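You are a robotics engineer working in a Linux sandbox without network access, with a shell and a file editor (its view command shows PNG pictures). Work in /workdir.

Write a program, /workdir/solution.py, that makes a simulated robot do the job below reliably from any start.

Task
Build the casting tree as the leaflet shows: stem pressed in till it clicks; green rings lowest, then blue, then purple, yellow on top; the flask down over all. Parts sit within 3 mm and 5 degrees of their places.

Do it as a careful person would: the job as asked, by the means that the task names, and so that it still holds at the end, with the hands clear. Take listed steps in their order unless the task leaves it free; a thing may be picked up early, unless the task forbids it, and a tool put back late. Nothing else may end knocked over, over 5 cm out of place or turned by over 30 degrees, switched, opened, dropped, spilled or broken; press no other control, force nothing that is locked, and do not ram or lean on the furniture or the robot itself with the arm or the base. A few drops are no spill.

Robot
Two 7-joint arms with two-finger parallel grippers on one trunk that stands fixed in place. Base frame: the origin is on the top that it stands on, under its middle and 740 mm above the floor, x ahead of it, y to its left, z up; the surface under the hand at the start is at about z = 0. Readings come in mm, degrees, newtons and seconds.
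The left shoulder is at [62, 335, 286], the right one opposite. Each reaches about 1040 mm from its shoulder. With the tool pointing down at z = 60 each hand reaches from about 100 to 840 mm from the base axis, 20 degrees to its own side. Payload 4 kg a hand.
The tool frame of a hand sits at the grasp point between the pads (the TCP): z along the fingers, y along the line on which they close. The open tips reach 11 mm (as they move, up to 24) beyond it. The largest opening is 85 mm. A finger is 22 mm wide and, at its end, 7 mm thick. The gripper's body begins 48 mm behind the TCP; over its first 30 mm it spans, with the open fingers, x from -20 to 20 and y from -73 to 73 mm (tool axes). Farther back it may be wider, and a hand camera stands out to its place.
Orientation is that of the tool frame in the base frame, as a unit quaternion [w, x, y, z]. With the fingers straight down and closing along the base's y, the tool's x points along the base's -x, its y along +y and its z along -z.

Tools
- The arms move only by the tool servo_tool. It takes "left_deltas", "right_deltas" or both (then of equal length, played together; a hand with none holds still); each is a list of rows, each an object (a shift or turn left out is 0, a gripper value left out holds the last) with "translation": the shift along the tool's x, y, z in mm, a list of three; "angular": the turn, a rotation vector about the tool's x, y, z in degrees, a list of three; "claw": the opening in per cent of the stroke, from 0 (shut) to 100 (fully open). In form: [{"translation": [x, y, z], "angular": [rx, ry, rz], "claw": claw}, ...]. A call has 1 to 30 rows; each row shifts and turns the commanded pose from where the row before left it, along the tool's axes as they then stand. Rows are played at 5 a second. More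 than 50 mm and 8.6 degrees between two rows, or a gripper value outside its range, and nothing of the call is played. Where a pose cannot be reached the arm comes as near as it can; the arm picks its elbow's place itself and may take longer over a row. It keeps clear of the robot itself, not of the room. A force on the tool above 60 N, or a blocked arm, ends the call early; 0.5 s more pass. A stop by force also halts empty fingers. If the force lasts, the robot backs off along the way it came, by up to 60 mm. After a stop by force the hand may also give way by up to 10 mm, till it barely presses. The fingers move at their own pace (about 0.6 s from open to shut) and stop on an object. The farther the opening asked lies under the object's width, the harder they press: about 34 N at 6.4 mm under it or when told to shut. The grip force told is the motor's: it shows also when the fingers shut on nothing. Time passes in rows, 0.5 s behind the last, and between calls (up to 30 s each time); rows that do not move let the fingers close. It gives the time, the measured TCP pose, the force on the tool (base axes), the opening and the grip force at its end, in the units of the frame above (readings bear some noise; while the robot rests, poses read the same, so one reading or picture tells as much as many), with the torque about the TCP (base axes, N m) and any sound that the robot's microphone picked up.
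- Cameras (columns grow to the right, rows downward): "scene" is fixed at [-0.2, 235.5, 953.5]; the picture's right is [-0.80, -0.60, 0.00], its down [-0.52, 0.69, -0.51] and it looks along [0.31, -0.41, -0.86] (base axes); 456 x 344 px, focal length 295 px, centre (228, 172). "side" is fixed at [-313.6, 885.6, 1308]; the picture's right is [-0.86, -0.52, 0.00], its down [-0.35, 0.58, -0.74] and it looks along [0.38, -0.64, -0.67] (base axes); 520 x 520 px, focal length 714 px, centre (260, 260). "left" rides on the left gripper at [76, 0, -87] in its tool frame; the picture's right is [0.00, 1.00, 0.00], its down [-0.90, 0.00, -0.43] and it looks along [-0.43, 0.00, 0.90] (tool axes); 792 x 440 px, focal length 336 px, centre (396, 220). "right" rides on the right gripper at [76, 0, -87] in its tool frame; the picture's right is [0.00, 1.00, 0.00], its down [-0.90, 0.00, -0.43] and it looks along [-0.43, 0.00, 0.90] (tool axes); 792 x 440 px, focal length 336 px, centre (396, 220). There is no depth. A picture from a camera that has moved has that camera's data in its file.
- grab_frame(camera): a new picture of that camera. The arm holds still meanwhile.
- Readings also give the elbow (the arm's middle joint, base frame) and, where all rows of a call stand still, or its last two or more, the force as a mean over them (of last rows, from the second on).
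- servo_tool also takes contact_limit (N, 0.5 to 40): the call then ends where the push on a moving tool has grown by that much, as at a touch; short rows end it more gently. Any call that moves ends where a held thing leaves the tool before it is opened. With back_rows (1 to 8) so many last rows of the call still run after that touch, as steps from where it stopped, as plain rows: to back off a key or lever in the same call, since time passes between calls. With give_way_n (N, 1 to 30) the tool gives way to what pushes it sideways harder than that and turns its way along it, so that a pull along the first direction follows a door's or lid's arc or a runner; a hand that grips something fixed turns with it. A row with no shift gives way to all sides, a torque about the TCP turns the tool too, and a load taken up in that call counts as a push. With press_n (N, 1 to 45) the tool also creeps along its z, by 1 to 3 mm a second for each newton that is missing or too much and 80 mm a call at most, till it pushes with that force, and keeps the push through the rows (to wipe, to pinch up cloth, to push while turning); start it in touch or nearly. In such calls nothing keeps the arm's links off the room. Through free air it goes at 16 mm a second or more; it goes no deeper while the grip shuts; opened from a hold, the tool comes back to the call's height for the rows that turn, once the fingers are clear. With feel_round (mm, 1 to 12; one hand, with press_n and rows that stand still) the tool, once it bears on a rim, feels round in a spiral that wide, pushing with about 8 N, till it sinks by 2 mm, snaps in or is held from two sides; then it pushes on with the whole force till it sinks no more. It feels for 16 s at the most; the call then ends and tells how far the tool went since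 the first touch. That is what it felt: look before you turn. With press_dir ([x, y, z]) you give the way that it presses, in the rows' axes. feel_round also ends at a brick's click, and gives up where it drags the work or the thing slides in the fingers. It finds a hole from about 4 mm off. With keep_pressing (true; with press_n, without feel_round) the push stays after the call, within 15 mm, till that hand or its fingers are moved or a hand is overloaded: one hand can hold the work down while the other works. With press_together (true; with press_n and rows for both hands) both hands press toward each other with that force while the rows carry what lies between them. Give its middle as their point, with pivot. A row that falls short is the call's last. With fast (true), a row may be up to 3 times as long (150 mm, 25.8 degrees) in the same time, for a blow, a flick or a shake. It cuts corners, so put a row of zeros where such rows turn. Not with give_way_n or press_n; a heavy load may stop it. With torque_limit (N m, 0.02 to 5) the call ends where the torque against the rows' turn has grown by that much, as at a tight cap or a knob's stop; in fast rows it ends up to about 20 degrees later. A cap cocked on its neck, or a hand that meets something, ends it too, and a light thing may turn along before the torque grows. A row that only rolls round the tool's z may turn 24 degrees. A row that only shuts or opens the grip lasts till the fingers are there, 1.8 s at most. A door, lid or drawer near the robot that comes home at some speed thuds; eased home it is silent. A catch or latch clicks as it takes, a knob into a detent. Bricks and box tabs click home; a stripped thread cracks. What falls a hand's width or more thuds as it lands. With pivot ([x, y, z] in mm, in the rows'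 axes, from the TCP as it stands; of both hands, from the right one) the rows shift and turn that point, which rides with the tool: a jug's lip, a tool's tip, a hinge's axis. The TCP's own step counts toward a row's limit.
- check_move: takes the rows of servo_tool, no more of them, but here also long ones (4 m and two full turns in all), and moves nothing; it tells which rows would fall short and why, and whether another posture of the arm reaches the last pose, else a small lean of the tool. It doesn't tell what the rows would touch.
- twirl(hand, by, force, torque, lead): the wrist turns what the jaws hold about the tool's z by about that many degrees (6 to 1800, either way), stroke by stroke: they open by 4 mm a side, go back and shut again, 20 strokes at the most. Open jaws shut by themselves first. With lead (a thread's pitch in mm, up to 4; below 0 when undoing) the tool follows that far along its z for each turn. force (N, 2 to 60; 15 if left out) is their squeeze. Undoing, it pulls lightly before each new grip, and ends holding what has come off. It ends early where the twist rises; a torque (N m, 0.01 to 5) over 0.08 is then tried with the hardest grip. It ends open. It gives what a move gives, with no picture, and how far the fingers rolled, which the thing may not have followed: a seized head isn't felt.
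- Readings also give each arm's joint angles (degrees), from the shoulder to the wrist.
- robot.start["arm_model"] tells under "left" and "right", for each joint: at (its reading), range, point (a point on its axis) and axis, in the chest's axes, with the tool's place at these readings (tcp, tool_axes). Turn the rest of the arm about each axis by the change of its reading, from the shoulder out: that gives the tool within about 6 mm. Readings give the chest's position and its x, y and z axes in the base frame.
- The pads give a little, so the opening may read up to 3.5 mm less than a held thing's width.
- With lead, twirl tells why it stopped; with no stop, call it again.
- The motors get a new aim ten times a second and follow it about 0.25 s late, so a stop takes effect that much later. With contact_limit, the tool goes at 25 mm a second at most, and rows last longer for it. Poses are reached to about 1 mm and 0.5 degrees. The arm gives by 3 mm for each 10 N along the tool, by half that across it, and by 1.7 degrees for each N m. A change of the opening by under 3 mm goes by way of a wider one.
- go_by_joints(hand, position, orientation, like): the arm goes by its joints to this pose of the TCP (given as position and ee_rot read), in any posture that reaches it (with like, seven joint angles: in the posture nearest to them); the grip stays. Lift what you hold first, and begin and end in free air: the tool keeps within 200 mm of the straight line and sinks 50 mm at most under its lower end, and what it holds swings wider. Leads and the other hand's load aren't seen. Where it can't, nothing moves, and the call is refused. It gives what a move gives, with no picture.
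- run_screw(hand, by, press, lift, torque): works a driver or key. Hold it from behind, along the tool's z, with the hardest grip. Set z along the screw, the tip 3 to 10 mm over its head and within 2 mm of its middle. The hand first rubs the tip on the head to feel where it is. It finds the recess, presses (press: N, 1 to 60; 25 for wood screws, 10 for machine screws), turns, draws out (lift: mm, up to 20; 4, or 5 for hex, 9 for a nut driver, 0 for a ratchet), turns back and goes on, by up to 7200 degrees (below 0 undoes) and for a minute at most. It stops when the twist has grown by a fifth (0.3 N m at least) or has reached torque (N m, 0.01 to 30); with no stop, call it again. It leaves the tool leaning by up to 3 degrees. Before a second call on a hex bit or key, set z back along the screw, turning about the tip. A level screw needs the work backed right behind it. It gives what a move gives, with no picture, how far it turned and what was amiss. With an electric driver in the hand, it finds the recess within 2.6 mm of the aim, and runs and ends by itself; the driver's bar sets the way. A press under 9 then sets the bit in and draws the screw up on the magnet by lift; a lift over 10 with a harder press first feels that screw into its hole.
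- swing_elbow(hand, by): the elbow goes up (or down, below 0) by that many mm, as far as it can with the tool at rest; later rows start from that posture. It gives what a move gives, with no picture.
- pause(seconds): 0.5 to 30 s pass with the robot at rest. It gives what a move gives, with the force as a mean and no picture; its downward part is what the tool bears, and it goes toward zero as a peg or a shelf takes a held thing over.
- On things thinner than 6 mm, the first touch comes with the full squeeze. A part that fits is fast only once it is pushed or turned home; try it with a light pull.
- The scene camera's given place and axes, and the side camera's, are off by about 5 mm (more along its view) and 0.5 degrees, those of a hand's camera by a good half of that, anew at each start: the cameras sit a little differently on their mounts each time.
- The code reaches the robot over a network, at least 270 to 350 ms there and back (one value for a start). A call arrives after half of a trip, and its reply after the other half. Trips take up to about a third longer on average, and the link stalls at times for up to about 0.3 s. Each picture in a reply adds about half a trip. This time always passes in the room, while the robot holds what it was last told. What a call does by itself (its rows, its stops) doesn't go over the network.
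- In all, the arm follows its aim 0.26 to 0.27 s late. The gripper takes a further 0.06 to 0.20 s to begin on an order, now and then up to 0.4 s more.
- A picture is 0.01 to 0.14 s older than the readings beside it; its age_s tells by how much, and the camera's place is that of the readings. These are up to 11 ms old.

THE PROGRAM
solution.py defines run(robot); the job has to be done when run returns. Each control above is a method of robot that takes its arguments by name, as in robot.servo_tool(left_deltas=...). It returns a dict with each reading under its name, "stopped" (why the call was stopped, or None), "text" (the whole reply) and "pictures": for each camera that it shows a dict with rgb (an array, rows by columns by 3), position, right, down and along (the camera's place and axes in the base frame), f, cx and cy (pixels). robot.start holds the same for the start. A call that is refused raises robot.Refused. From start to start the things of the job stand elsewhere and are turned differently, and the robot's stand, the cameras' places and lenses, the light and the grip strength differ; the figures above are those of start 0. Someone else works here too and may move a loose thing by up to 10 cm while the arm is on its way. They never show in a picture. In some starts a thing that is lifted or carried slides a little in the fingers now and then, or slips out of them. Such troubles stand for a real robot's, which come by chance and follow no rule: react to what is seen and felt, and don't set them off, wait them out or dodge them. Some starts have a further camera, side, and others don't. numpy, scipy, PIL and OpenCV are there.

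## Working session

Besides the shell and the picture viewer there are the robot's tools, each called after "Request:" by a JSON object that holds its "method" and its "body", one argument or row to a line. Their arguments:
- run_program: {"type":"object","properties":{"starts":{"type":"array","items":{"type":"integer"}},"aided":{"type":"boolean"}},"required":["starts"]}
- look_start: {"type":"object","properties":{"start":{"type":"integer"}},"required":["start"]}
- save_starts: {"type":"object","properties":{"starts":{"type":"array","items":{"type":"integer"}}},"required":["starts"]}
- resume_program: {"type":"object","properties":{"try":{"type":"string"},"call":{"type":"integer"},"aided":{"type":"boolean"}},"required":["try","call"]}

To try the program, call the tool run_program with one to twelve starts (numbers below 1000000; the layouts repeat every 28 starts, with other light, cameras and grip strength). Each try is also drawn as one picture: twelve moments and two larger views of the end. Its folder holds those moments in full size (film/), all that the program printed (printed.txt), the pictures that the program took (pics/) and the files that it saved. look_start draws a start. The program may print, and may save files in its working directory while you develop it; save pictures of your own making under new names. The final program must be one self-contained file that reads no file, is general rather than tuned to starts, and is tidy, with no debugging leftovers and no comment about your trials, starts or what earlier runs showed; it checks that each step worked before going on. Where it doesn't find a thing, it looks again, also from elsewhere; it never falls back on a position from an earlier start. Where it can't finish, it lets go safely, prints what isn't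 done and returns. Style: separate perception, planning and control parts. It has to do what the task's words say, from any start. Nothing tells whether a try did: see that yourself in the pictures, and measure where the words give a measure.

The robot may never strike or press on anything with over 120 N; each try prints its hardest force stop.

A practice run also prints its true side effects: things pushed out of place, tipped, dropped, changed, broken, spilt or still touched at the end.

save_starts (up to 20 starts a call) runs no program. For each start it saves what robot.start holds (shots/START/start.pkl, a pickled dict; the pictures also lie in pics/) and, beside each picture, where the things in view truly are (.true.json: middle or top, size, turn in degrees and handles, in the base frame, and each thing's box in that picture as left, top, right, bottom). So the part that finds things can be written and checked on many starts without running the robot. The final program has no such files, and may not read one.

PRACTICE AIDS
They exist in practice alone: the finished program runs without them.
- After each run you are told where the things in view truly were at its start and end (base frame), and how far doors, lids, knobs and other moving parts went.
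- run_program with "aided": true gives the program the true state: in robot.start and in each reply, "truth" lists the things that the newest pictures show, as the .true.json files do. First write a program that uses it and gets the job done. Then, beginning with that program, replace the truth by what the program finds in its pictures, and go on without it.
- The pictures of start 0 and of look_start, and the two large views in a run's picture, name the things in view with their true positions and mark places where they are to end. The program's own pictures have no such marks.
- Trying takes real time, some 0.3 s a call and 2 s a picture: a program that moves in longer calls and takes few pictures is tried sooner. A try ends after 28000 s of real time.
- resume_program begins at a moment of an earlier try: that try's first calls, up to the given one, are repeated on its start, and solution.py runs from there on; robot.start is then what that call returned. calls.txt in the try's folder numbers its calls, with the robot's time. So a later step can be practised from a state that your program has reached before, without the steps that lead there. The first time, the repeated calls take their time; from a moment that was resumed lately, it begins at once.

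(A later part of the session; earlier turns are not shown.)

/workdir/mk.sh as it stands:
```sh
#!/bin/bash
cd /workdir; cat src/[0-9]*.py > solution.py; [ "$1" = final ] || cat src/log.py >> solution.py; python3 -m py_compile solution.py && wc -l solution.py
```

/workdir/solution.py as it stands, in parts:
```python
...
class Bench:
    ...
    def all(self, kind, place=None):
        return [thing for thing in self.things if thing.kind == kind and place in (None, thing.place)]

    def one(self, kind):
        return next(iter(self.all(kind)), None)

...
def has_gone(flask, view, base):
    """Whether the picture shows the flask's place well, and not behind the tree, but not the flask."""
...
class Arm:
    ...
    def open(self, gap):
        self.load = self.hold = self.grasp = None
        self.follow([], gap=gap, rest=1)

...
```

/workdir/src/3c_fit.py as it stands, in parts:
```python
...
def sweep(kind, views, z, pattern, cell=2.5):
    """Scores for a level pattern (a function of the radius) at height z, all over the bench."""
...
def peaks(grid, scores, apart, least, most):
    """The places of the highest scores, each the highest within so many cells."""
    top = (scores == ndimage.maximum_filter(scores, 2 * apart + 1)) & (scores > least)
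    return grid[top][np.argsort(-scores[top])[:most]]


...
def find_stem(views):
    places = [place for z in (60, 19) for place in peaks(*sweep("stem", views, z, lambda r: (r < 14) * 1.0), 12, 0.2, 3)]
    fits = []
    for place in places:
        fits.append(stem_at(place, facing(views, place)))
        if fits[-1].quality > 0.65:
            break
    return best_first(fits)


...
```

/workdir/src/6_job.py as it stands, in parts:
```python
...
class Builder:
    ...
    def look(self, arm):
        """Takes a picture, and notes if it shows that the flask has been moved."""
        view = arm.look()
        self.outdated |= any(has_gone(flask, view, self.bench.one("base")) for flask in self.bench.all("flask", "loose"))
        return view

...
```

```bash
cd /workdir; cat src/4b_plan.py src/5_control.py
```

```text
def tool_centres(poses, balls):
    return np.array([pose(balls[:, :3]) for pose in poses])


def load_balls(kind, hold):
    """Balls on a held thing, in the tool frame."""
    skin = SHAPES[kind].skin
    size = SHAPES[kind].radius / 6
    points = skin[np.unique(np.round(skin / size), axis=0, return_index=True)[1]]
    return np.c_[hold(points), np.full(len(points), size / 3)]


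class Scene:
    """The obstacles, apart from one thing that is being handled."""

    def __init__(self, bench, handled=None):
        self.heights = bench.heights
        ground, lowest = bench_grid(CELL), ndimage.minimum_filter(bench.heights, 3)
        clouds = [ground[(lowest < z) & (z < self.heights)] + UP * z for z in np.arange(3, CEILING, 6)]
        clouds.append((ground + UP * self.heights[..., None])[self.heights > 0])
        points = np.concatenate(clouds + [thing.skin for thing in bench.things
                                          if thing is not handled and thing.place != "held"])
        self.floor, self.spot = 0.0, np.zeros(3)
        if handled is not None and handled.lying and handled.place == "loose":
            self.floor, self.spot = handled.skin[:, 2].min(), handled.pose.p
            points = points[(np.linalg.norm(points - self.spot, axis=1) > 45) | (points[:, 2] > self.floor + 3)]
        self.points = cKDTree(points)

    def clearance(self, poses, balls, most=16.0):
        """The least room around the balls at each tool pose. Fingertips may come close to what they pick from."""
        centres, radii = tool_centres(poses, balls), balls[:, 3]
        room = np.empty(centres.shape[:2])
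        for group in (radii < 8, (radii >= 8) & (radii < 20), radii >= 20):
            reach = most + radii[group].max(initial=0)
            room[:, group] = self.points.query(centres[:, group], distance_upper_bound=reach)[0] - radii[group]
        cells = np.round((centres[..., :2] - BENCH[0]) / CELL).astype(int).clip(0, np.array(self.heights.shape) - 1)
        room[centres[..., 2] < self.heights[cells[..., 0], cells[..., 1]] - 3] = -9
        floor = np.where(np.linalg.norm(centres - self.spot, axis=-1) < 45, self.floor, 0)
        room = np.minimum(room, (centres[..., 2] - radii - floor) * np.where(radii < 4, 6, 1) + (radii < 4) * 6)
        return room.min(1).clip(None, most)

    def room_along(self, ways, balls):
        """The least clearance on each of several equally long lists of poses."""
        room = np.full(len(ways), 16.0)
        for stage in zip(*ways):
            open_ = np.flatnonzero(room > LEAST_ROOM)
            if len(open_):
                room[open_] = np.minimum(room[open_], self.clearance([stage[i] for i in open_], balls))
        return room

    def lets_pass(self, corners, balls):
        """Whether a way has ample room, or near its ends as much as they have themselves."""
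        ends = [corners[0], corners[-1]]
        poses = [row for a, b in zip(corners, corners[1:]) for row in straight(a, b, 12)] or ends
        free = np.array([min(np.linalg.norm((pose.p - end.p)[:2]) + 3 * pose.apart(end)[1] for end in ends)
                         for pose in poses])
        least = min(self.clearance(ends, balls).min(), 2.0) - 1
        return np.all(self.clearance(poses, balls, 25) >= np.minimum(least + 0.4 * free, 22))


LEAST_ROOM = 0.8
HANGING = turn(unit([1, 1, 0]) * 180)
WIDTHS = {"stem": 9.5, "green": 22.8, "blue": 22.7, "purple": 22.2, "yellow": 23.6, "flask": 3.7}
OPENINGS = {"stem": 24.0, "green": 31.0, "blue": 31.0, "purple": 31.0, "yellow": 31.0, "flask": 20.0}
STANDOFFS = {"stem": 34.0, "green": 30.0, "blue": 30.0, "purple": 30.0, "yellow": 30.0, "flask": 172.0}
HOVER = 45.0
REACH_AHEAD = 600.0
SIGHT_LINE = np.c_[np.linspace(CAMERA_MOUNT.p, [8, 0, 20], 30), np.full(30, 3.0)]

Grip = namedtuple("Grip", "pose hold cost")
Plan = namedtuple("Plan", "arm grip target cost")


def alike(kind, pose):
    """The poses in which a thing looks and fits the same."""
    return [pose @ spun(yaw) for yaw in range(0, 360, {"stem": 90, "flask": 15}.get(kind, 180))]


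def backed(tool, distance):
    return tool.shifted(-distance * tool.axis)


def aloft(tool):
    """The pose over this one from which the hand comes down."""
    return tool.shifted(UP * max(30, FLASK_HEIGHT + 55 - tool.p[2]))


def grips(thing):
    """Ways to hold a thing: one of its alike poses, that pose in the tool frame, and what speaks against it."""
    if thing.lying:
        return lying_grips(thing)
    if thing.kind == "flask":
        holds = [(Pose([0, side * (FLASK_RADIUS - 1), -depth], HANGING), cost)
                 for side in (1, -1) for depth, cost in ((4, 0), (-3, 0.5))]
    elif thing.kind == "stem":
        holds = [(Pose([0, 0, 17.5], turn(NORTH * lean) @ HANGING @ turn(UP * yaw)), abs(lean) / 15)
                 for lean in (0, 15, -12, 30, 45) for yaw in (0, 22.5, 45, 67.5)]
    else:
        holds = [(Pose([x, 0, z], turn(NORTH * lean) @ HANGING), ((lean - 22) / 22) ** 2 + abs(x) / 8 + (z - 17) / 5)
                 for lean in (2, 12, 22, 32, 42, 55, 70) for x, z in ((0, 17), (0, 19), (4, 18.5), (-4, 18.5))]
    return [Grip(pose, hold, cost) for pose in alike(thing.kind, thing.pose) for hold, cost in holds]


def lying_grips(thing):
    """The pads take a lying thing with their lowest corners, which stay just off its support."""
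    found, height = [], thing.pose.p[2] - thing.skin[:, 2].min()
    sides = [(0, lean) for lean in (48, 38, 28, 15, 0, -15, -30)] + [(180, lean) for lean in (-15, 0, 15, 30)]
    twists = (0, 16, -16, 32, -32) if thing.kind in RINGS else (0,)
    for (flip, lean), twist, list_ in itertools.product(sides, twists, (0, 6, -6) if thing.kind in RINGS else (0,)):
        R = pointing_down(np.zeros(3), heading(thing.pose.axis) + flip + twist, lean).R @ turn(EAST * list_)
        down = -R[2]
        corner = np.array([6 * np.clip(4 * down[0], -1, 1), 0, 18.8])
        spot = corner + unit(down * [1, 0, 1]) * max(0, 5.8 + 21 * abs(down[1]) - height)
        cost = flip / 180 + abs(twist) / 12 + abs(list_) / 3
        found.append(Grip(thing.pose, Pose(spot, R.T @ thing.pose.R), cost))
    return found


def way_out(thing):
    """The step that takes a thing clear of where it stands."""
    return UP * 30 if thing.lying or thing.kind not in RINGS else thing.pose.axis * 24


def pick_way(thing, grip):
    tool = grip.pose @ grip.hold.inverse()
    hover = backed(tool, HOVER)
    lifted = tool.shifted(way_out(thing))
    return [tool, backed(tool, 10), backed(tool, 25), hover, tool.toward(lifted, 0.5), lifted, aloft(hover)]


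def place_way(kind, hold, target):
    tool = target @ hold.inverse()
    before = tool.shifted(approach(kind, target))
    return [tool, backed(tool, 10), backed(tool, 25), backed(tool, HOVER), tool.toward(before, 0.5), before,
            aloft(before)]


def approach(kind, target):
    """The step from a target out to where the way in begins."""
    return (target.axis if target.axis[2] > 0.55 else UP) * STANDOFFS[kind]


def way_costs(scene, ways, kind, arms):
    """For each arm and way, what speaks against it: little room, slack or sight, a leaning tool, earlier failures."""
    costs = np.full((len(arms), len(ways)), np.inf)
    leans = np.array([angle_between(way[0].axis, -UP) for way in ways])
    chosen = np.flatnonzero(leans < 96)
    shut = hand_balls(WIDTHS[kind])
    room = scene.room_along([ways[i] for i in chosen], np.r_[hand_balls(OPENINGS[kind]), shut[shut[:, 3] < 4]])
    chosen, room = chosen[room > LEAST_ROOM], room[room > LEAST_ROOM]
    for row, arm in zip(costs, arms if len(chosen) else []):
        joints, slack = arm.chain.solve([ways[i][0] for i in chosen])
        for stage in (3, -1):
            others, more = arm.chain.solve([ways[i][stage] for i in chosen], joints, 14)
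            slack = np.minimum(slack, np.where(np.abs(others - joints).max(1) < 120, more, -1))
        aside = np.array([max(0, -arm.side * ways[i][0].p[1] - 100) for i in chosen])
        failed = np.array([sum(much_the_same(ways[i][3], pose) for pose in arm.failures) for i in chosen])
        blind = scene.clearance([ways[i][5] for i in chosen], SIGHT_LINE) < 0
        cost = 7 / room + 10 / slack.clip(1) + (leans[chosen] / 45) ** 2 + aside / 150 + 4 * failed + 5 * blind
        row[chosen] = np.where(slack > 3, cost, np.inf)
    return costs


def much_the_same(a, b):
    return np.linalg.norm((a.p - b.p)[:2]) < 40 and a.apart(b)[1] < 14


def plan_transfer(bench, thing, targets, arms, options=None):
    """The best plan for moving a thing to any of the targets, if there is one."""
    return min(filter(None, plan_each(bench, thing, targets, arms, options)), key=lambda plan: plan.cost, default=None)


def plan_next(bench, things, targets, arms):
    """Shares out the targets among the things, and returns the easiest of these moves as (thing, plan)."""
    plans = [plan_each(bench, thing, targets, arms) for thing in things]
    costs = np.array([[min(plan.cost, 29) if plan else 30 for plan in row] for row in plans])
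    i, j = min(zip(*linear_sum_assignment(costs)), key=lambda pair: costs[pair])
    return (things[i], plans[i][j]) if plans[i][j] else None


def plan_each(bench, thing, targets, arms, options=None):
    """For each target (pose, cost), the best arm and grip (of the options, if given) for moving a thing there."""
    if not targets:
        return []
    scene, options = Scene(bench, thing), options or grips(thing)
    if thing.place == "held":
        first = np.zeros((len(arms), len(options)))
    else:
        first = way_costs(scene, [pick_way(thing, grip) for grip in options], thing.kind, arms)
        first += [grip.cost for grip in options]
        first += [[0.0 if arm.busy else 0.5] for arm in arms]
    keys = [np.r_[grip.hold.p, grip.hold.R.ravel()].round(2).tobytes() for grip in options]
    ranked = [i for i in np.argsort(first.min(0)) if np.isfinite(first[:, i].min())]
    holds = dict(list({keys[i]: options[i].hold for i in ranked}.items())[:max(12, 150 // len(targets))])
    if not holds:
        return [None] * len(targets)
    plans = []
    for target, cost in targets:
        ends = [(key, pose) for key in holds for pose in alike(thing.kind, target)]
        second = way_costs(scene, [place_way(thing.kind, holds[key], pose) for key, pose in ends], thing.kind, arms)
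        same = np.array(keys, object)[:, None] == np.array([key for key, _ in ends], object)
        total = np.where(same, first[:, :, None] + second[:, None] + cost, np.inf)
        a, g, e = np.unravel_index(total.argmin(), total.shape)
        plans.append(Plan(arms[a], options[g], ends[e][1], total[a, g, e]) if np.isfinite(total.min()) else None)
    return plans


def plan_routes(scene, chain, joints, start, goal, balls, step):
    """Yields lists of rows that lead from start up, and across by way of the joints, to above the goal.

    Loose things may have been moved, so all but short ways pass higher than the tallest of them stands.
    """
    final, slack = chain.solve([goal])
    hanging = max(pose.p[2] - (pose(balls[:, :3])[:, 2] - balls[:, 3]).min() for pose in (start, goal))
    lowest = hanging + (FLASK_HEIGHT + 15 if scene else CEILING + 20)
    distance, angle = start.apart(goal)
    heights = ([0] if scene and distance + 3 * angle < 70 else []) + [lowest + 40 * k for k in (0, 1, 2, 3, 4, -1)]
    for height in heights if slack[0] > 0 else ():
        (first, joints_a), (last, joints_b) = rise(chain, start, joints, height), rise(chain, goal, final[0], height)
        ahead = max(REACH_AHEAD, foremost(first, balls), foremost(last, balls))
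        dense = [pose.shifted(-EAST * max(0, foremost(pose, balls) - ahead))
                 for pose in chain.poses(np.linspace(joints_a, joints_b, 150))]
        corners = [start, first]
        for pose, after in zip(dense[1:], dense[2:]):
            distance, angle = corners[-1].apart(after)
            if distance > step or angle > 7.5:
                corners.append(pose)
        corners.append(last)
        if scene is None or scene.lets_pass(corners + [goal], balls):
            yield [row for a, b in zip(corners, corners[1:]) for row in straight(a, b, step + 2)]


def rise(chain, pose, joints, height):
    """The pose lifted as near to the height as the arm gets, and the posture there."""
    poses = [pose.shifted(UP * lift) for lift in np.linspace(max(0, height - pose.p[2]), 0, 8)]
    postures, slack = chain.solve(poses, joints, 25)
    best = np.argmax(np.r_[slack[:-1] > 2, True])
    return poses[best], postures[best]


def foremost(pose, balls):
    return (pose(balls[:, :3])[:, 0] + balls[:, 3]).max()


def homes(bench, kind):
    """The targets, still empty, where things of this kind belong."""
    base, stem = bench.one("base").pose, bench.one("stem")
    tree = stem.pose if stem and stem.place == "built" else base @ Pose(UP * STEM_SEAT)
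    if kind in RINGS:
        poses = [tree @ mouth @ Pose(UP * (PEG_TIP - SOCKET_DEPTH)) for mouth in socket_mouths(kind)]
    elif kind == "flask":
        poses = [Pose(np.r_[tree(SHAPES["stem"].middle)[:2], BASE_FLOOR + FLASK_HEIGHT])]
    else:
        poses = [tree]
    if kind == "yellow":
        poses = [min((poses[0] @ spun(yaw) for yaw in (0, 90)), key=lambda pose: abs(pose.R[:, 0] @ base.R[:, 1]))]
    taken = [thing.pose.p for thing in bench.things
             if thing.place in ("built", "askew") and (thing.kind == kind or {thing.kind, kind} <= set(RINGS))]
    return [(pose, 0.0) for pose in poses if all(np.linalg.norm(pose.p - other) > 12 for other in taken)]


def resting_places(bench, thing, arms):
    """Targets for putting a thing by, to take it with a new grip.

    A ring is best stood in the tree's top socket; on the bench it stands aslant on its peg and sinks down flat.
    """
    spots = free_spots(bench, thing)
    if thing.kind not in RINGS:
        return [(Pose(spot + UP * (FLASK_HEIGHT if thing.kind == "flask" else -STEM_FOOT)), rank / 2)
                for rank, spot in enumerate(spots)]
    (tilt, height), targets = LYING[thing.kind], []
    for top, _ in homes(bench.without(thing), "yellow") if thing.kind != "yellow" else ():
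        targets += [(top @ spun(yaw), 0.0) for yaw in (0, 45, 90, 135)]
    for spot, yaw in itertools.product(spots[:3], range(0, 360, 90)):
        there = Thing(thing.kind, spun(yaw, spot + UP * height) @ Pose(R=turn(EAST * tilt)))
        plain = [grip for grip in lying_grips(there) if grip.cost == 0]
        plan = plan_transfer(bench.without(thing), there, homes(bench, thing.kind), arms, plain)
        for raised in (0, 20, 40):
            pose = (there.pose @ Pose(-UP * PEG_TIP, turn(-EAST * raised)) @ Pose(UP * PEG_TIP)).shifted(UP * 3)
            targets.append((pose, raised / 15 + (plan.cost if plan else 40)))
    return targets
# ======================================================================================
# Control
# ======================================================================================

class Trouble(Exception):
    """A step did not go as planned; the job looks again and retries."""


class NoWay(Trouble):
    """A hand cannot get to a pose; nothing has been moved."""


class Slipped(Trouble):
    """The load sits in the hand otherwise than the plan reckoned with."""


class Stuck(Exception):
    """The job cannot be finished."""


class Arm:
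    """One arm with its hand and camera. It tracks the commanded pose, which rows are relative to."""

    def __init__(self, robot, name):
        self.robot, self.name, self.reading = robot, name, robot.start
        self.deltas = f"{name}_deltas"
        self.side = 1 if name == "left" else -1
        self.chain = Chain(robot.start["arm_model"][name], robot.start["chest position"])
        self.parking = pointing_down([330, self.side * 560 - 50, 380], -self.side * 90)
        self.failures = []
        self.camera = Camera()
        self.aim = self.pose
        self.load = self.hold = self.grasp = self.planned_hold = None
        self.busy = True
        self.heard = ""

    def sense(self, key):
        return np.array(self.reading[f"{self.name}_{key}"], float)

    @property
    def pose(self):
        w, x, y, z = self.sense("ee_rot")
        return Pose(self.sense("position"), Rotation.from_quat([x, y, z, w]).as_matrix())

    @property
    def joints(self):
        return self.sense("joint angles")

    @property
    def gap(self):
        return float(self.sense("finger_gap"))

    @property
    def force(self):
        """The push on the tool; a mean where the last call ended at rest."""
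        return self.sense("mean force" if f"{self.name}_mean force" in self.reading else "force")

    def _take(self, reply):
        self.reading = reply
        self.heard += str(reply.get("heard") or "")

    @contextlib.contextmanager
    def remembering_failure(self, pose):
        """Notes the pose if the work from there fails, so that later plans prefer others."""
        try:
            yield
        except Trouble:
            self.failures.append(pose)
            raise

    def _rows(self, poses):
        steps = [a.offset_to(b) for a, b in zip([self.aim] + poses, poses)]
        return [{"translation": step[:3].round(4).tolist(), "angular": step[3:].round(4).tolist()} for step in steps]

    def reaches(self, route, *onward):
        """Whether the robot itself finds that the arm gets along the route, and on through further poses."""
        poses = route[::-(len(route) // 22 + 1)][::-1]
        for pose in onward:
            poses += straight(poses[-1] if poses else self.aim, pose, 120)[-2:]
        return not poses or "fall short" not in self.robot.check_move(**{self.deltas: self._rows(poses)})["text"]

    def follow(self, poses, gap=None, rest=2, touch=None):
        """Plays one row per pose. With touch (N) it ends at a contact, and returns whether it did."""
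        poses = list(poses)
        poses += [poses[-1] if poses else self.aim] * rest
        limits = {"contact_limit": touch} if touch else {}
        for first in range(0, len(poses), 30):
            track = poses[first:first + 30]
            rows = self._rows(track)
            if gap is not None:
                rows[0]["claw"] = float(np.clip(100 * gap / STROKE, 0, 100))
            self._take(self.robot.servo_tool(**{self.deltas: rows}, **limits))
            stopped = self.reading["stopped"]
            if stopped:
                self.settle()
                if touch and "as was asked" in stopped:
                    return True
                raise Trouble(f"the {self.name} arm was stopped: {stopped}")
            self.aim = track[-1]
        return False

    def move(self, *goals, step=45.0, **options):
        """Goes in straight lines through the goals."""
        poses, last = [], self.aim
        for goal in goals:
            poses += straight(last, goal, step)
            last = goal
        return self.follow(poses, **options)

    def settle(self):
        """Waits until the tool is at rest. The next move starts from where it then truly is."""
        for _ in range(8):
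            before = self.pose
            self._take(self.robot.pause(seconds=0.5))
            distance, angle = before.apart(self.pose)
            if distance < 0.25 and angle < 0.12:
                break
        self.aim = self.pose

    def lift_elbow(self):
        """Brings the arm back to the elbow-up posture that the plans reckon with."""
        postures = np.array([self.joints, self.chain.solve([self.pose], self.joints)[0][0]])
        now, wanted = self.chain.forward(postures)[2][:, 3]
        if np.linalg.norm(wanted - now) > 90 and wanted[2] - now[2] > 8:
            with contextlib.suppress(self.robot.Refused):
                self._take(self.robot.swing_elbow(hand=self.name, by=float(wanted[2] - now[2])))
                self.settle()

    def go_by_joints(self, goal):
        x, y, z, w = Rotation.from_matrix(goal.R).as_quat().tolist()
        self._take(self.robot.go_by_joints(hand=self.name, position=goal.p.tolist(), orientation=[w, x, y, z],
                                           like=self.chain.solve([goal])[0][0].tolist()))
        self.settle()

    def creep(self, goal, lead):
        """Comes to the goal from the side of the step lead, making good on each leg what the last one missed."""
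        for share in (1, 0.5, 0):
            self.move(goal.shifted(lead * share), step=4, rest=1)
            self.settle()

    def open(self, gap):
        self.load = self.hold = self.grasp = None
        self.follow([], gap=gap, rest=1)

    def shut(self):
        self.follow([], gap=0, rest=1)

    def look(self):
        self.settle()
        picture = self.robot.grab_frame(camera=self.name)["pictures"][self.name]
        return self.camera.view(picture, self.pose.p, self.gap)
```

```bash
cd /workdir; ./mk.sh final; awk 'length>120 {print FILENAME": "FNR": "length}' src/[0-9]*.py; python3 -m pyflakes solution.py 2>&1 | head; cat src/3b_calib.py src/4a_kin.py; cat src/log.py src/t_drop.py
```

```text
1867 solution.py
src/3c_fit.py: 198: 121
src/6_job.py: 88: 121
python3.13: No module named pyflakes
# ======================================================================================
# Perception: outlines, and the calibration of a camera
# ======================================================================================

def outline(shape, pose, view, spacing=1.5):
    """Points on the shape's outline (in its own frame), with their outward directions in the picture."""
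    pixels = view.project(pose(shape.corners))
    low = pixels.min(0).clip(-50, 900) - 4
    pixels = pixels - low
    size = (pixels.max(0).clip(4, 1000) + 4).astype(int) * 3
    ends = np.cumsum([len(piece) for piece in shape.pieces])
    parts = np.split(pixels, ends[:-1])
    filled = paint(np.zeros(size[::-1], np.uint8), [3 * part for part in parts])
    hulls = [cv2.convexHull(part.astype(np.float32), returnPoints=False)[:, 0] + end - len(part)
             for part, end in zip(parts, ends)]
    a, b = np.concatenate(hulls), np.concatenate([np.roll(hull, -1) for hull in hulls])
    along = pixels[b] - pixels[a]
    lengths = np.linalg.norm(along, axis=1).clip(1e-6)
    run = np.r_[0, np.cumsum(lengths)]
    marks = np.arange(spacing / 2, run[-1], spacing)
    side = np.searchsorted(run, marks) - 1
    share = ((marks - run[side]) / lengths[side])[:, None]
    normals = along[side, ::-1] * [1, -1] / lengths[side, None]
    points = shape.corners[a[side]] * (1 - share) + shape.corners[b[side]] * share
    beyond = (view.project(pose(points)) - low)[:, None] + normals[:, None] * np.array([[0.6], [1.5], [2.5]])
    outer = sample(filled, np.round(3 * beyond)).max(1) == 0
    return points[outer], normals[outer]


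def find_edges(view, tint, pixels, normals, reach):
    """Where the tint falls off along each normal (without a tint: where the colour changes), and if clearly."""
    steps = np.arange(-reach - 2, reach + 2.01, 0.5)
    profile = sample(view.image if tint is None else tint, pixels[:, None] + normals[:, None] * steps[:, None])
    profile = np.log(profile + 15) if tint is None else profile
    fall = np.lib.stride_tricks.sliding_window_view(profile, 9, axis=1) @ np.sign(4 - np.arange(9)) / 4
    if tint is None:
        fall = np.tanh(4 * np.linalg.norm(fall, axis=-1)) * 0.6
    best = np.argmax(fall - 0.15 * np.abs(steps[4:-4]) / reach, 1)
    offsets = steps[4:-4][best]
    for _ in range(2):
        across = offsets[:, None] + np.arange(-1.75, 1.76, 0.25)
        colours = sample(view.image, pixels[:, None] + normals[:, None] * across[..., None])
        colours -= colours[:, -1:].copy()
        contrast = np.linalg.norm(colours[:, 0], axis=1)
        inner = np.einsum("ijk,ik->ij", colours, colours[:, 0]) / contrast.clip(1)[:, None] ** 2
        offsets = offsets + np.clip((inner[:, 1:-1].sum(1) + 0.5) * 0.25 - 1.75, -1, 1)
    clear = (fall[np.arange(len(best)), best] > 0.35) & (contrast > 10)
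    return pixels + normals * offsets[:, None], clear


def settle(errors, change, slack, softness, trusted=True):
    """One round of robust least squares. Slack is the plausible size of each unknown."""
    error = errors(change)
    J = np.array([errors(change + step) - error for step in 0.01 * np.eye(len(change))]).T / 0.01
    for _ in range(6):
        weights = trusted / (1 + (error / softness) ** 2)
        information = (J.T * weights) @ J + np.diag(slack ** -2.0)
        step = -np.linalg.solve(information, J.T @ (weights * error) + change / slack ** 2)
        change, error = change + step, error + J @ step
    return change, error, np.sqrt(np.diag(np.linalg.inv(information)))


def match_views(views):
    """Pairs of pixels that show the same spot in two views, as (view, pixels, view, pixels)."""
    sift, features, pairs = cv2.SIFT_create(1500, contrastThreshold=0.015, enable_precise_upscale=True), [], []
    for view in views:
        mask = cv2.erode(view.unhidden, np.ones((15, 15))).astype(np.uint8)
        spots, marks = sift.detectAndCompute(cv2.cvtColor(view.rgb, cv2.COLOR_RGB2GRAY), mask)
        if len(spots) > 20:
            features.append((view, np.array([spot.pt for spot in spots]), marks))
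    for (a, spots_a, marks_a), (b, spots_b, marks_b) in itertools.combinations(features, 2):
        good = [m for m, other in cv2.BFMatcher().knnMatch(marks_a, marks_b, k=2) if m.distance < 0.72 * other.distance]
        if len(good) > 5:
            pair = a, spots_a[[m.queryIdx for m in good]], b, spots_b[[m.trainIdx for m in good]]
            miss, points, sine = cross_rays(*pair)
            keep = (np.abs(miss) < 7) & (sine > 0.08) & (np.abs(points[:, 2] - 130) < 155)
            if keep.sum() > 5:
                pairs.append((a, pair[1][keep], b, pair[3][keep]))
    return pairs


def cross_rays(a, pixels_a, b, pixels_b):
    """By how many pixels the rays miss each other, where they come nearest, and the sine between them."""
    rays_a, rays_b, base = a.rays(pixels_a), b.rays(pixels_b), b.pose.p - a.pose.p
    normals = np.cross(rays_a, rays_b)
    sine = np.linalg.norm(normals, axis=-1).clip(1e-6)
    reach = (np.cross(base, rays_b) * normals).sum(-1) / sine ** 2
    points = a.pose.p + rays_a * reach[..., None]
    distance = np.hypot(reach, np.linalg.norm(points - b.pose.p, axis=-1))
    return normals @ base / sine * a.focal / distance, points, sine


def pad_edges(view, reach):
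    """Points of the open pads (base frame), their normals in the picture, and where they are seen."""
    points, normals = outline(pad_shape(view.gap), view.tool, view)
    keep = ((np.abs(points[:, 1]) < view.gap / 2 + 1) & (points[:, 2] > -22)) | (points[:, 2] > 3)
    points, normals = view.tool(points[keep]), normals[keep]
    found, clear = find_edges(view, view.darkness, view.project(points), normals, reach)
    return view, points[clear], normals[clear], found[clear]


def calibrate(views):
    """Learns a camera's mount from how its views fit together and show the pads, and the bench's colour."""
    camera, pairs, change = views[0].camera, match_views(views), np.zeros(6)

    def errors(change):
        camera.mount = CAMERA_MOUNT.nudged(change)
        misses = [cross_rays(*pair)[0] * min(1, (25 / len(pair[1])) ** 0.5) * 1.5 for pair in pairs]
        edges = [((view.project(points) - found) * normals).sum(1) * 0.5 for view, points, normals, found in pads]
        return np.concatenate(misses + edges + [np.zeros(1)])

    for reach, softness in ((0, 2.0), (0, 0.6), (12, 0.8), (6, 0.6), (3, 0.4), (1.5, 0.4)):
        pads = [pad_edges(view, reach) for view in views if reach]
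        change = settle(errors, change, np.array([6, 6, 6, 0.6, 0.6, 0.6]), softness)[0]
        camera.mount = CAMERA_MOUNT.nudged(change)
    grid = np.stack(np.meshgrid(np.arange(60, 520, 8), np.arange(-450, 250, 8), 0.0), -1).reshape(-1, 3)
    colours = np.concatenate([sample(view.image, view.project(grid[view.shows(grid)])) for view in views])
    warm = (colours[:, 0] > 1.25 * colours[:, 2]) & (colours[:, 0] > 40) & (colours[:, 0] < 250)
    camera.wood = np.median(colours[warm], 0)
    for view in views:
        view.maps.clear()
        vars(view).pop("unhidden", None)


# ======================================================================================
# Planning
# ======================================================================================

def straight(start, goal, step=45.0):
    """The poses after start on the straight way to goal, one for each row."""
    distance, angle = start.apart(goal)
    count = int(np.ceil(max(distance / step, angle / 8.0) - 1e-6))
    return [start.toward(goal, k / count) for k in range(1, count + 1)]


class Chain:
    """Kinematics of one arm, for many postures at once. Posts are the robot's parts that it must keep off."""

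    def __init__(self, model, chest):
        self.zero, self.limits = np.array(model["at"]), np.array(model["range"])
        self.points, self.axes = np.array(model["point"]) + chest, unit(model["axis"])
        self.tool = Pose(np.add(model["tcp"], chest), squared_up(np.transpose(model["tool_axes"])))
        self.skews = np.array([np.cross(np.eye(3), axis) for axis in self.axes])
        self.posts = [*MAST, self.links(self.zero)[0]]

    def forward(self, joints):
        """Tool positions and axes, and each joint's place and axis."""
        angles = np.radians(np.atleast_2d(joints) - self.zero)[..., None, None]
        R, t = np.tile(np.eye(3), (len(angles), 1, 1)), np.zeros((len(angles), 3))
        places, axes = [], []
        for j, skew in enumerate(self.skews):
            places.append(R @ self.points[j] + t)
            axes.append(R @ self.axes[j])
            R = R @ (np.eye(3) + np.sin(angles[:, j]) * skew + (1 - np.cos(angles[:, j])) * (skew @ skew))
            t = places[-1] - R @ self.points[j]
        return R @ self.tool.p + t, R @ self.tool.R, np.stack(places, 1), np.stack(axes, 1)

    def poses(self, joints):
        return [Pose(p, R) for p, R in zip(*self.forward(joints)[:2])]

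    def links(self, joints, radius=LINK_RADIUS):
        """The column, upper arm, forearm and hand in one posture, each as two ends and a radius."""
        at, _, places, _ = self.forward(joints)
        ends = [places[0, 0] * [1, 1, 0], *places[0, 1::2], at[0]]
        return [(a, b, radius) for a, b in zip(ends, ends[1:])]

    def solve(self, poses, seeds=None, rounds=45):
        """Elbow-up postures for the poses, and the slack of each (below 0: none found)."""
        p, R = np.array([pose.p for pose in poses]), np.array([pose.R for pose in poses])
        if seeds is None:
            reach = p - 300 * R[:, :, 2] - self.points[1]
            seeds = np.tile([0.0, 25, 0, 95, 0, 60, 0], (len(p), 1))
            seeds[:, 0] = np.degrees(np.arctan2(reach[:, 1], reach[:, 0])) * self.axes[0, 2]
        q = np.array(np.broadcast_to(seeds, (len(p), 7)), float)
        for k in range(rounds):
            at, axes_now, places, axes = self.forward(q)
            error = np.c_[(p - at) / 300, Rotation.from_matrix(R @ axes_now.transpose(0, 2, 1)).as_rotvec()]
            Jt = np.concatenate([np.cross(axes, at[:, None] - places) / 300, axes], 2)
            J = Jt.transpose(0, 2, 1)
            inverse = Jt @ np.linalg.inv(J @ Jt + 1e-3 * np.eye(6))
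            step = (inverse @ error[..., None])[..., 0]
            if k < rounds - 5:
                wish = np.cross(axes, places[:, 3:4] - places)[..., 2] / 400 * (np.arange(7) < 3)
                wish += (np.clip(q, self.limits[:, 0] + 25, self.limits[:, 1] - 25) - q) / 40
                step += 0.3 * (wish - (inverse @ (J @ wish[..., None]))[..., 0])
            q += np.degrees(step * np.minimum(1, 0.5 / np.abs(step).max(1, keepdims=True).clip(1e-9)))
            q[:, ::2] = (q[:, ::2] + 180) % 360 - 180
        at, axes_now, _, _ = self.forward(q)
        reached = (np.linalg.norm(p - at, axis=1) < 1) & (np.linalg.norm(R - axes_now, axis=(1, 2)) < 0.02)
        return q, np.where(reached, self.slack(q), -1.0)

    def slack(self, joints):
        """How many degrees each posture stays from the joints' limits and, at 2 mm a degree, from the posts."""
        at, R, places, _ = self.forward(joints)
        forearm = np.linspace(places[:, 3], places[:, 5], 6, axis=1)
        points = np.concatenate([forearm, at[:, None] + HAND_CORE[:, :3] @ R.transpose(0, 2, 1)], 1)
        radii = np.r_[np.full(6, LINK_RADIUS), HAND_CORE[:, 3]]
        room = np.min([distances(points, a, b) - radii - radius for a, b, radius in self.posts], (0, 2))
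        return np.minimum(np.minimum(joints - self.limits[:, 0], self.limits[:, 1] - joints).min(-1), room / 2)




# ---- development logging (not part of the final program)
import pickle, time, traceback
np.set_printoptions(suppress=True, precision=2, linewidth=200)
_F = open("log.txt", "w"); _B = []; _N = [0]; _T0 = time.time()
def _log(*a):
    t = max(x.reading["time"] for x in _B[0].arms) if _B else 0
    print(f"[{t:6.1f} {time.time() - _T0:5.0f}]", *a, file=_F, flush=True)
def _ps(p): return f"{p.p.round(1)} ax{p.axis.round(3)} yaw{heading(p.R[:, 0]):.1f}"
def _wrap(owner, name, after=None, before=None):
    d = globals() if owner is None else None
    raw = d[name] if d else owner.__dict__[name]; static = isinstance(raw, staticmethod); f = raw.__func__ if static else raw
    def g(*a, **k):
        if before: before(*a, **k)
        r = f(*a, **k)
        if after: after(r, *a, **k)
        return r
    if d: d[name] = g
    else: setattr(owner, name, staticmethod(g) if static else g)
_wrap(Builder, "__init__", lambda r, b, robot: _B.append(b))
_ids = {}
def _saved(v, cam, *a):
    _N[0] += 1; v.n = _N[0]
    pickle.dump(dict(rgb=v.rgb, f=v.focal, p=v.tool.p, R=v.tool.R, gap=v.gap, name=[x.name for x in _B[0].arms if x.camera is cam][0],
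                     mount=(cam.mount.p, cam.mount.R), wood=cam.wood, truth=_ids.get('truth'),
                     things=[(t.kind, t.pose.p, t.pose.R, t.place) for t in _B[0].bench.things],
                     hold=[(x.load.kind, x.hold.p, x.hold.R) for x in _B[0].arms if x.load]), open(f"v{v.n:03d}.pkl", "wb"))
_wrap(Camera, "view", _saved)
_NAMES = {'signet ring pattern': 'green', 'plain band pattern': 'blue', 'claw ring pattern': 'purple', 'crest ring pattern': 'yellow', 'wax stem': 'stem', 'casting flask': 'flask'}
def _true(kind, pose):
    up = {'stem': 51.5, 'flask': 76, 'blue': 9.9}.get(kind, 8.7); c = pose(-UP * up)
    T = [t for t in _ids.get('truth') or [] if _NAMES.get(t['name']) == kind]
    if not T: return ''
    t = min(T, key=lambda t: np.linalg.norm(t['centre'] - c))
    return f"TRUE d{(c - t['centre']).round(1)} yaw{t['yaw']:.0f} tilt{t['tilt']} (mine {angle_between(pose.axis, UP):.1f})"
def _stock(r, b, views):
    _log("STOCK missing", b.missing(), [(t.kind, t.pose.p.round().tolist()) for t in b.things if t.place == 'loose' or t.kind == 'base'])
    pickle.dump(([(t.kind, t.pose.p, t.pose.R, t.place) for t in b.things], b.heights), open(f"bench{_N[0]:03d}.pkl", "wb"))
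_wrap(Bench, "take_stock", _stock)
_wrap(None, "calibrate", lambda r, v: _log("CAL", CAMERA_MOUNT.offset_to(v[0].camera.mount), v[0].camera.wood))
_wrap(Builder, "choose", lambda r, b, k: _log("CHOOSE", r[0].kind, r[0].pose.p.round(), r[1].arm.name, f"cost {r[1].cost:.1f}", "hold", _ps(r[1].grip.hold), "to", r[1].target.p.round(), r[2]))
_wrap(None, "locate", lambda r, t, v: _log(" locate", v[0].n, t.kind, r and (f"q{r.quality:.2f}", (r.pose.p - t.pose.p).round(1).tolist(), round(r.pose.apart(t.pose)[1], 1), _true(t.kind, r.pose))))
_wrap(None, "locate_held", lambda r, k, h, v: _log(" held", v.n, f"q{r.quality:.2f} gap{v.gap}", "d", (r.pose.p - h.p).round(1), turn_vector(r.pose.R @ h.R.T).round(1), _true(k, v.tool @ r.pose)))
_wrap(None, "judge_ring", lambda r, k, h, v: _log(" judge", v[0].n, k, f"q{r[0].quality:.2f}", r[1], seated(h).offset_to(r[0].pose).round(1), _true(k, r[0].pose)))
_wrap(Builder, "line_up", lambda r, b, arm, t, *a: _log(" lineup", (r.p - t.p).round(2)))
_wrap(Builder, "push_in", lambda r, arm, t, *a: _log(" push left", round(r, 1), "off", t.offset_to(arm.pose @ arm.hold).round(1), "F", (arm.force @ t.R).round(1), ))
_wrap(Builder, "measure_tree", lambda r, b, arm, s: _log(" tree", _ps(s.pose), _true('stem', s.pose)))
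_wrap(Builder, "travel", lambda r, b, arm, g, gap, high, *o: high or _log("  at", arm.name, g.p.round(), "q", arm.joints.round().astype(int), "elbow", arm.sense("elbow").round().astype(int)))
_wrap(Arm, "creep", lambda r, arm, g, lead: _log("  creep", g.offset_to(arm.pose).round(1)))
_wrap(None, "has_gone", lambda r, f, v, b: r and _log(" GONE", v.n))
_wrap(Arm, "shut", lambda r, arm: _log(" shut", arm.gap, arm.force.round(1)))
_wrap(Arm, "_take", lambda r, arm, reply: (reply["stopped"] or reply.get("heard")) and _log("   reply", "touch" if "as was asked" in str(reply["stopped"]) else str(reply["stopped"])[:200], reply.get("heard"), arm.pose.p, arm.force))
_wrap(Trouble, "__init__", before=lambda e, m: _log("TROUBLE", m)) if "__init__" in Trouble.__dict__ else setattr(Trouble, "__init__", lambda e, m: (Exception.__init__(e, m), _log("TROUBLE", m))[0])
def _cap(b):
    if max(x.reading["time"] for x in b.arms) > _LIMIT: raise Stuck("dev time cap")
_LIMIT = 3000
_wrap(Builder, "step", before=_cap)
_wrap(Arm, "lift_elbow", before=lambda a: setattr(a, "_e", (a.sense("elbow"), a.reading["time"], a.pose)), after=lambda r, a: a.reading["time"] > a._e[1] and _log("  elbow", a._e[0].round(), a.sense("elbow").round(), f"{a.reading['time'] - a._e[1]:.1f}s", np.round(a._e[2].apart(a.pose), 1)))
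_wrap(Arm, "reaches", lambda r, a, rows, g, *o: r or _log("  UNREACHED", a.name, a.aim.p.round(), g.p.round(), _ids["chk"][:230]))
_wrap(Arm, "go_by_joints", lambda r, a, g: _log("  BY JOINTS"))
_wrap(Builder, "check_flask", lambda r, b, a, f: _log(" flask ok", _true("flask", f.pose)))
_run = run
class _Spy:
    def __init__(s, r): s.r = r
    def __getattr__(s, k): return getattr(s.r, k)
    def check_move(s, **k):
        r = s.r.check_move(**k); _ids["chk"] = r["text"]; return r
    def grab_frame(s, **k):
        r = s.r.grab_frame(**k); _ids['truth'] = r.get('truth'); return r
def run(robot):
    pickle.dump({k: v for k, v in robot.start.items() if k != 'pictures'}, open("start.pkl", "wb"))
    try: _run(_Spy(robot))
    except Exception: _log(traceback.format_exc()); print(traceback.format_exc()[-600:])
    _log("END")

_LIMIT = 4300
_follow = Arm.follow; _plan = {}
def _f(arm, poses, **k):
    poses = list(poses); b = _B[0]
    if not _plan:
        rng = np.random.default_rng(int(abs(arm.robot.start['left_position'][0]) * 100))
        _plan.update({(kind, int(rng.integers(COUNTS[kind]))): int(rng.integers(0, 4 if kind in RINGS else 2)) for kind in ORDER}); _plan[0] = 0
    key = arm.load and (arm.load.kind, len(b.bench.all(arm.load.kind, 'built')))
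    if key and key in _plan and k.get('rest') == 3:
        n = _plan.pop(key); _follow(arm, poses[:n], rest=1)
        arm.robot.servo_tool(**{arm.deltas: [{'claw': min(100, (arm.gap + 14) / .85)}, {}, {}, {}]}); arm._take(arm.robot.servo_tool(**{arm.deltas: [{'claw': 0}]})); arm.settle()
        _log("DROPPED", key, n, arm.pose.p.round()); raise Trouble("test drop")
    return _follow(arm, poses, **k)
Arm.follow = _f
```

```bash
cd /workdir; python3 - <<'E'
import re
p='src/3c_fit.py'; s=open(p).read()
s=s.replace('''    places = [place for z in (60, 19) for place in peaks(*sweep("stem", views, z, lambda r: (r < 14) * 1.0), 12, 0.2, 3)]
    fits = []
    for place in places:
''','''    sweeps, fits = [sweep("stem", views, z, lambda r: (r < 14) * 1.0) for z in (60, 19)], []
    for place in np.concatenate([peaks(grid, scores, 12, 0.2, 3) for grid, scores in sweeps]):
''')
open(p,'w').write(s)
p='src/6_job.py'; s=open(p).read()
s=s.replace('''        view = arm.look()
        self.outdated |= any(has_gone(flask, view, self.bench.one("base")) for flask in self.bench.all("flask", "loose"))
''','''        view, base = arm.look(), self.bench.one("base")
        self.outdated |= any(has_gone(flask, view, base) for flask in self.bench.all("flask", "loose"))
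''')
open(p,'w').write(s)
p='src/4b_plan.py'; s=open(p).read()
if not s.endswith('\n\n\n'): s=s.rstrip('\n')+'\n\n\n'
open(p,'w').write(s)
E
./mk.sh final; awk 'length>120' solution.py; grep -n -B3 -A3 '^# ====' solution.py | grep -c . ; cp solution.py /workdir/v/final_a.py
```

```text
1868 solution.py
99
```

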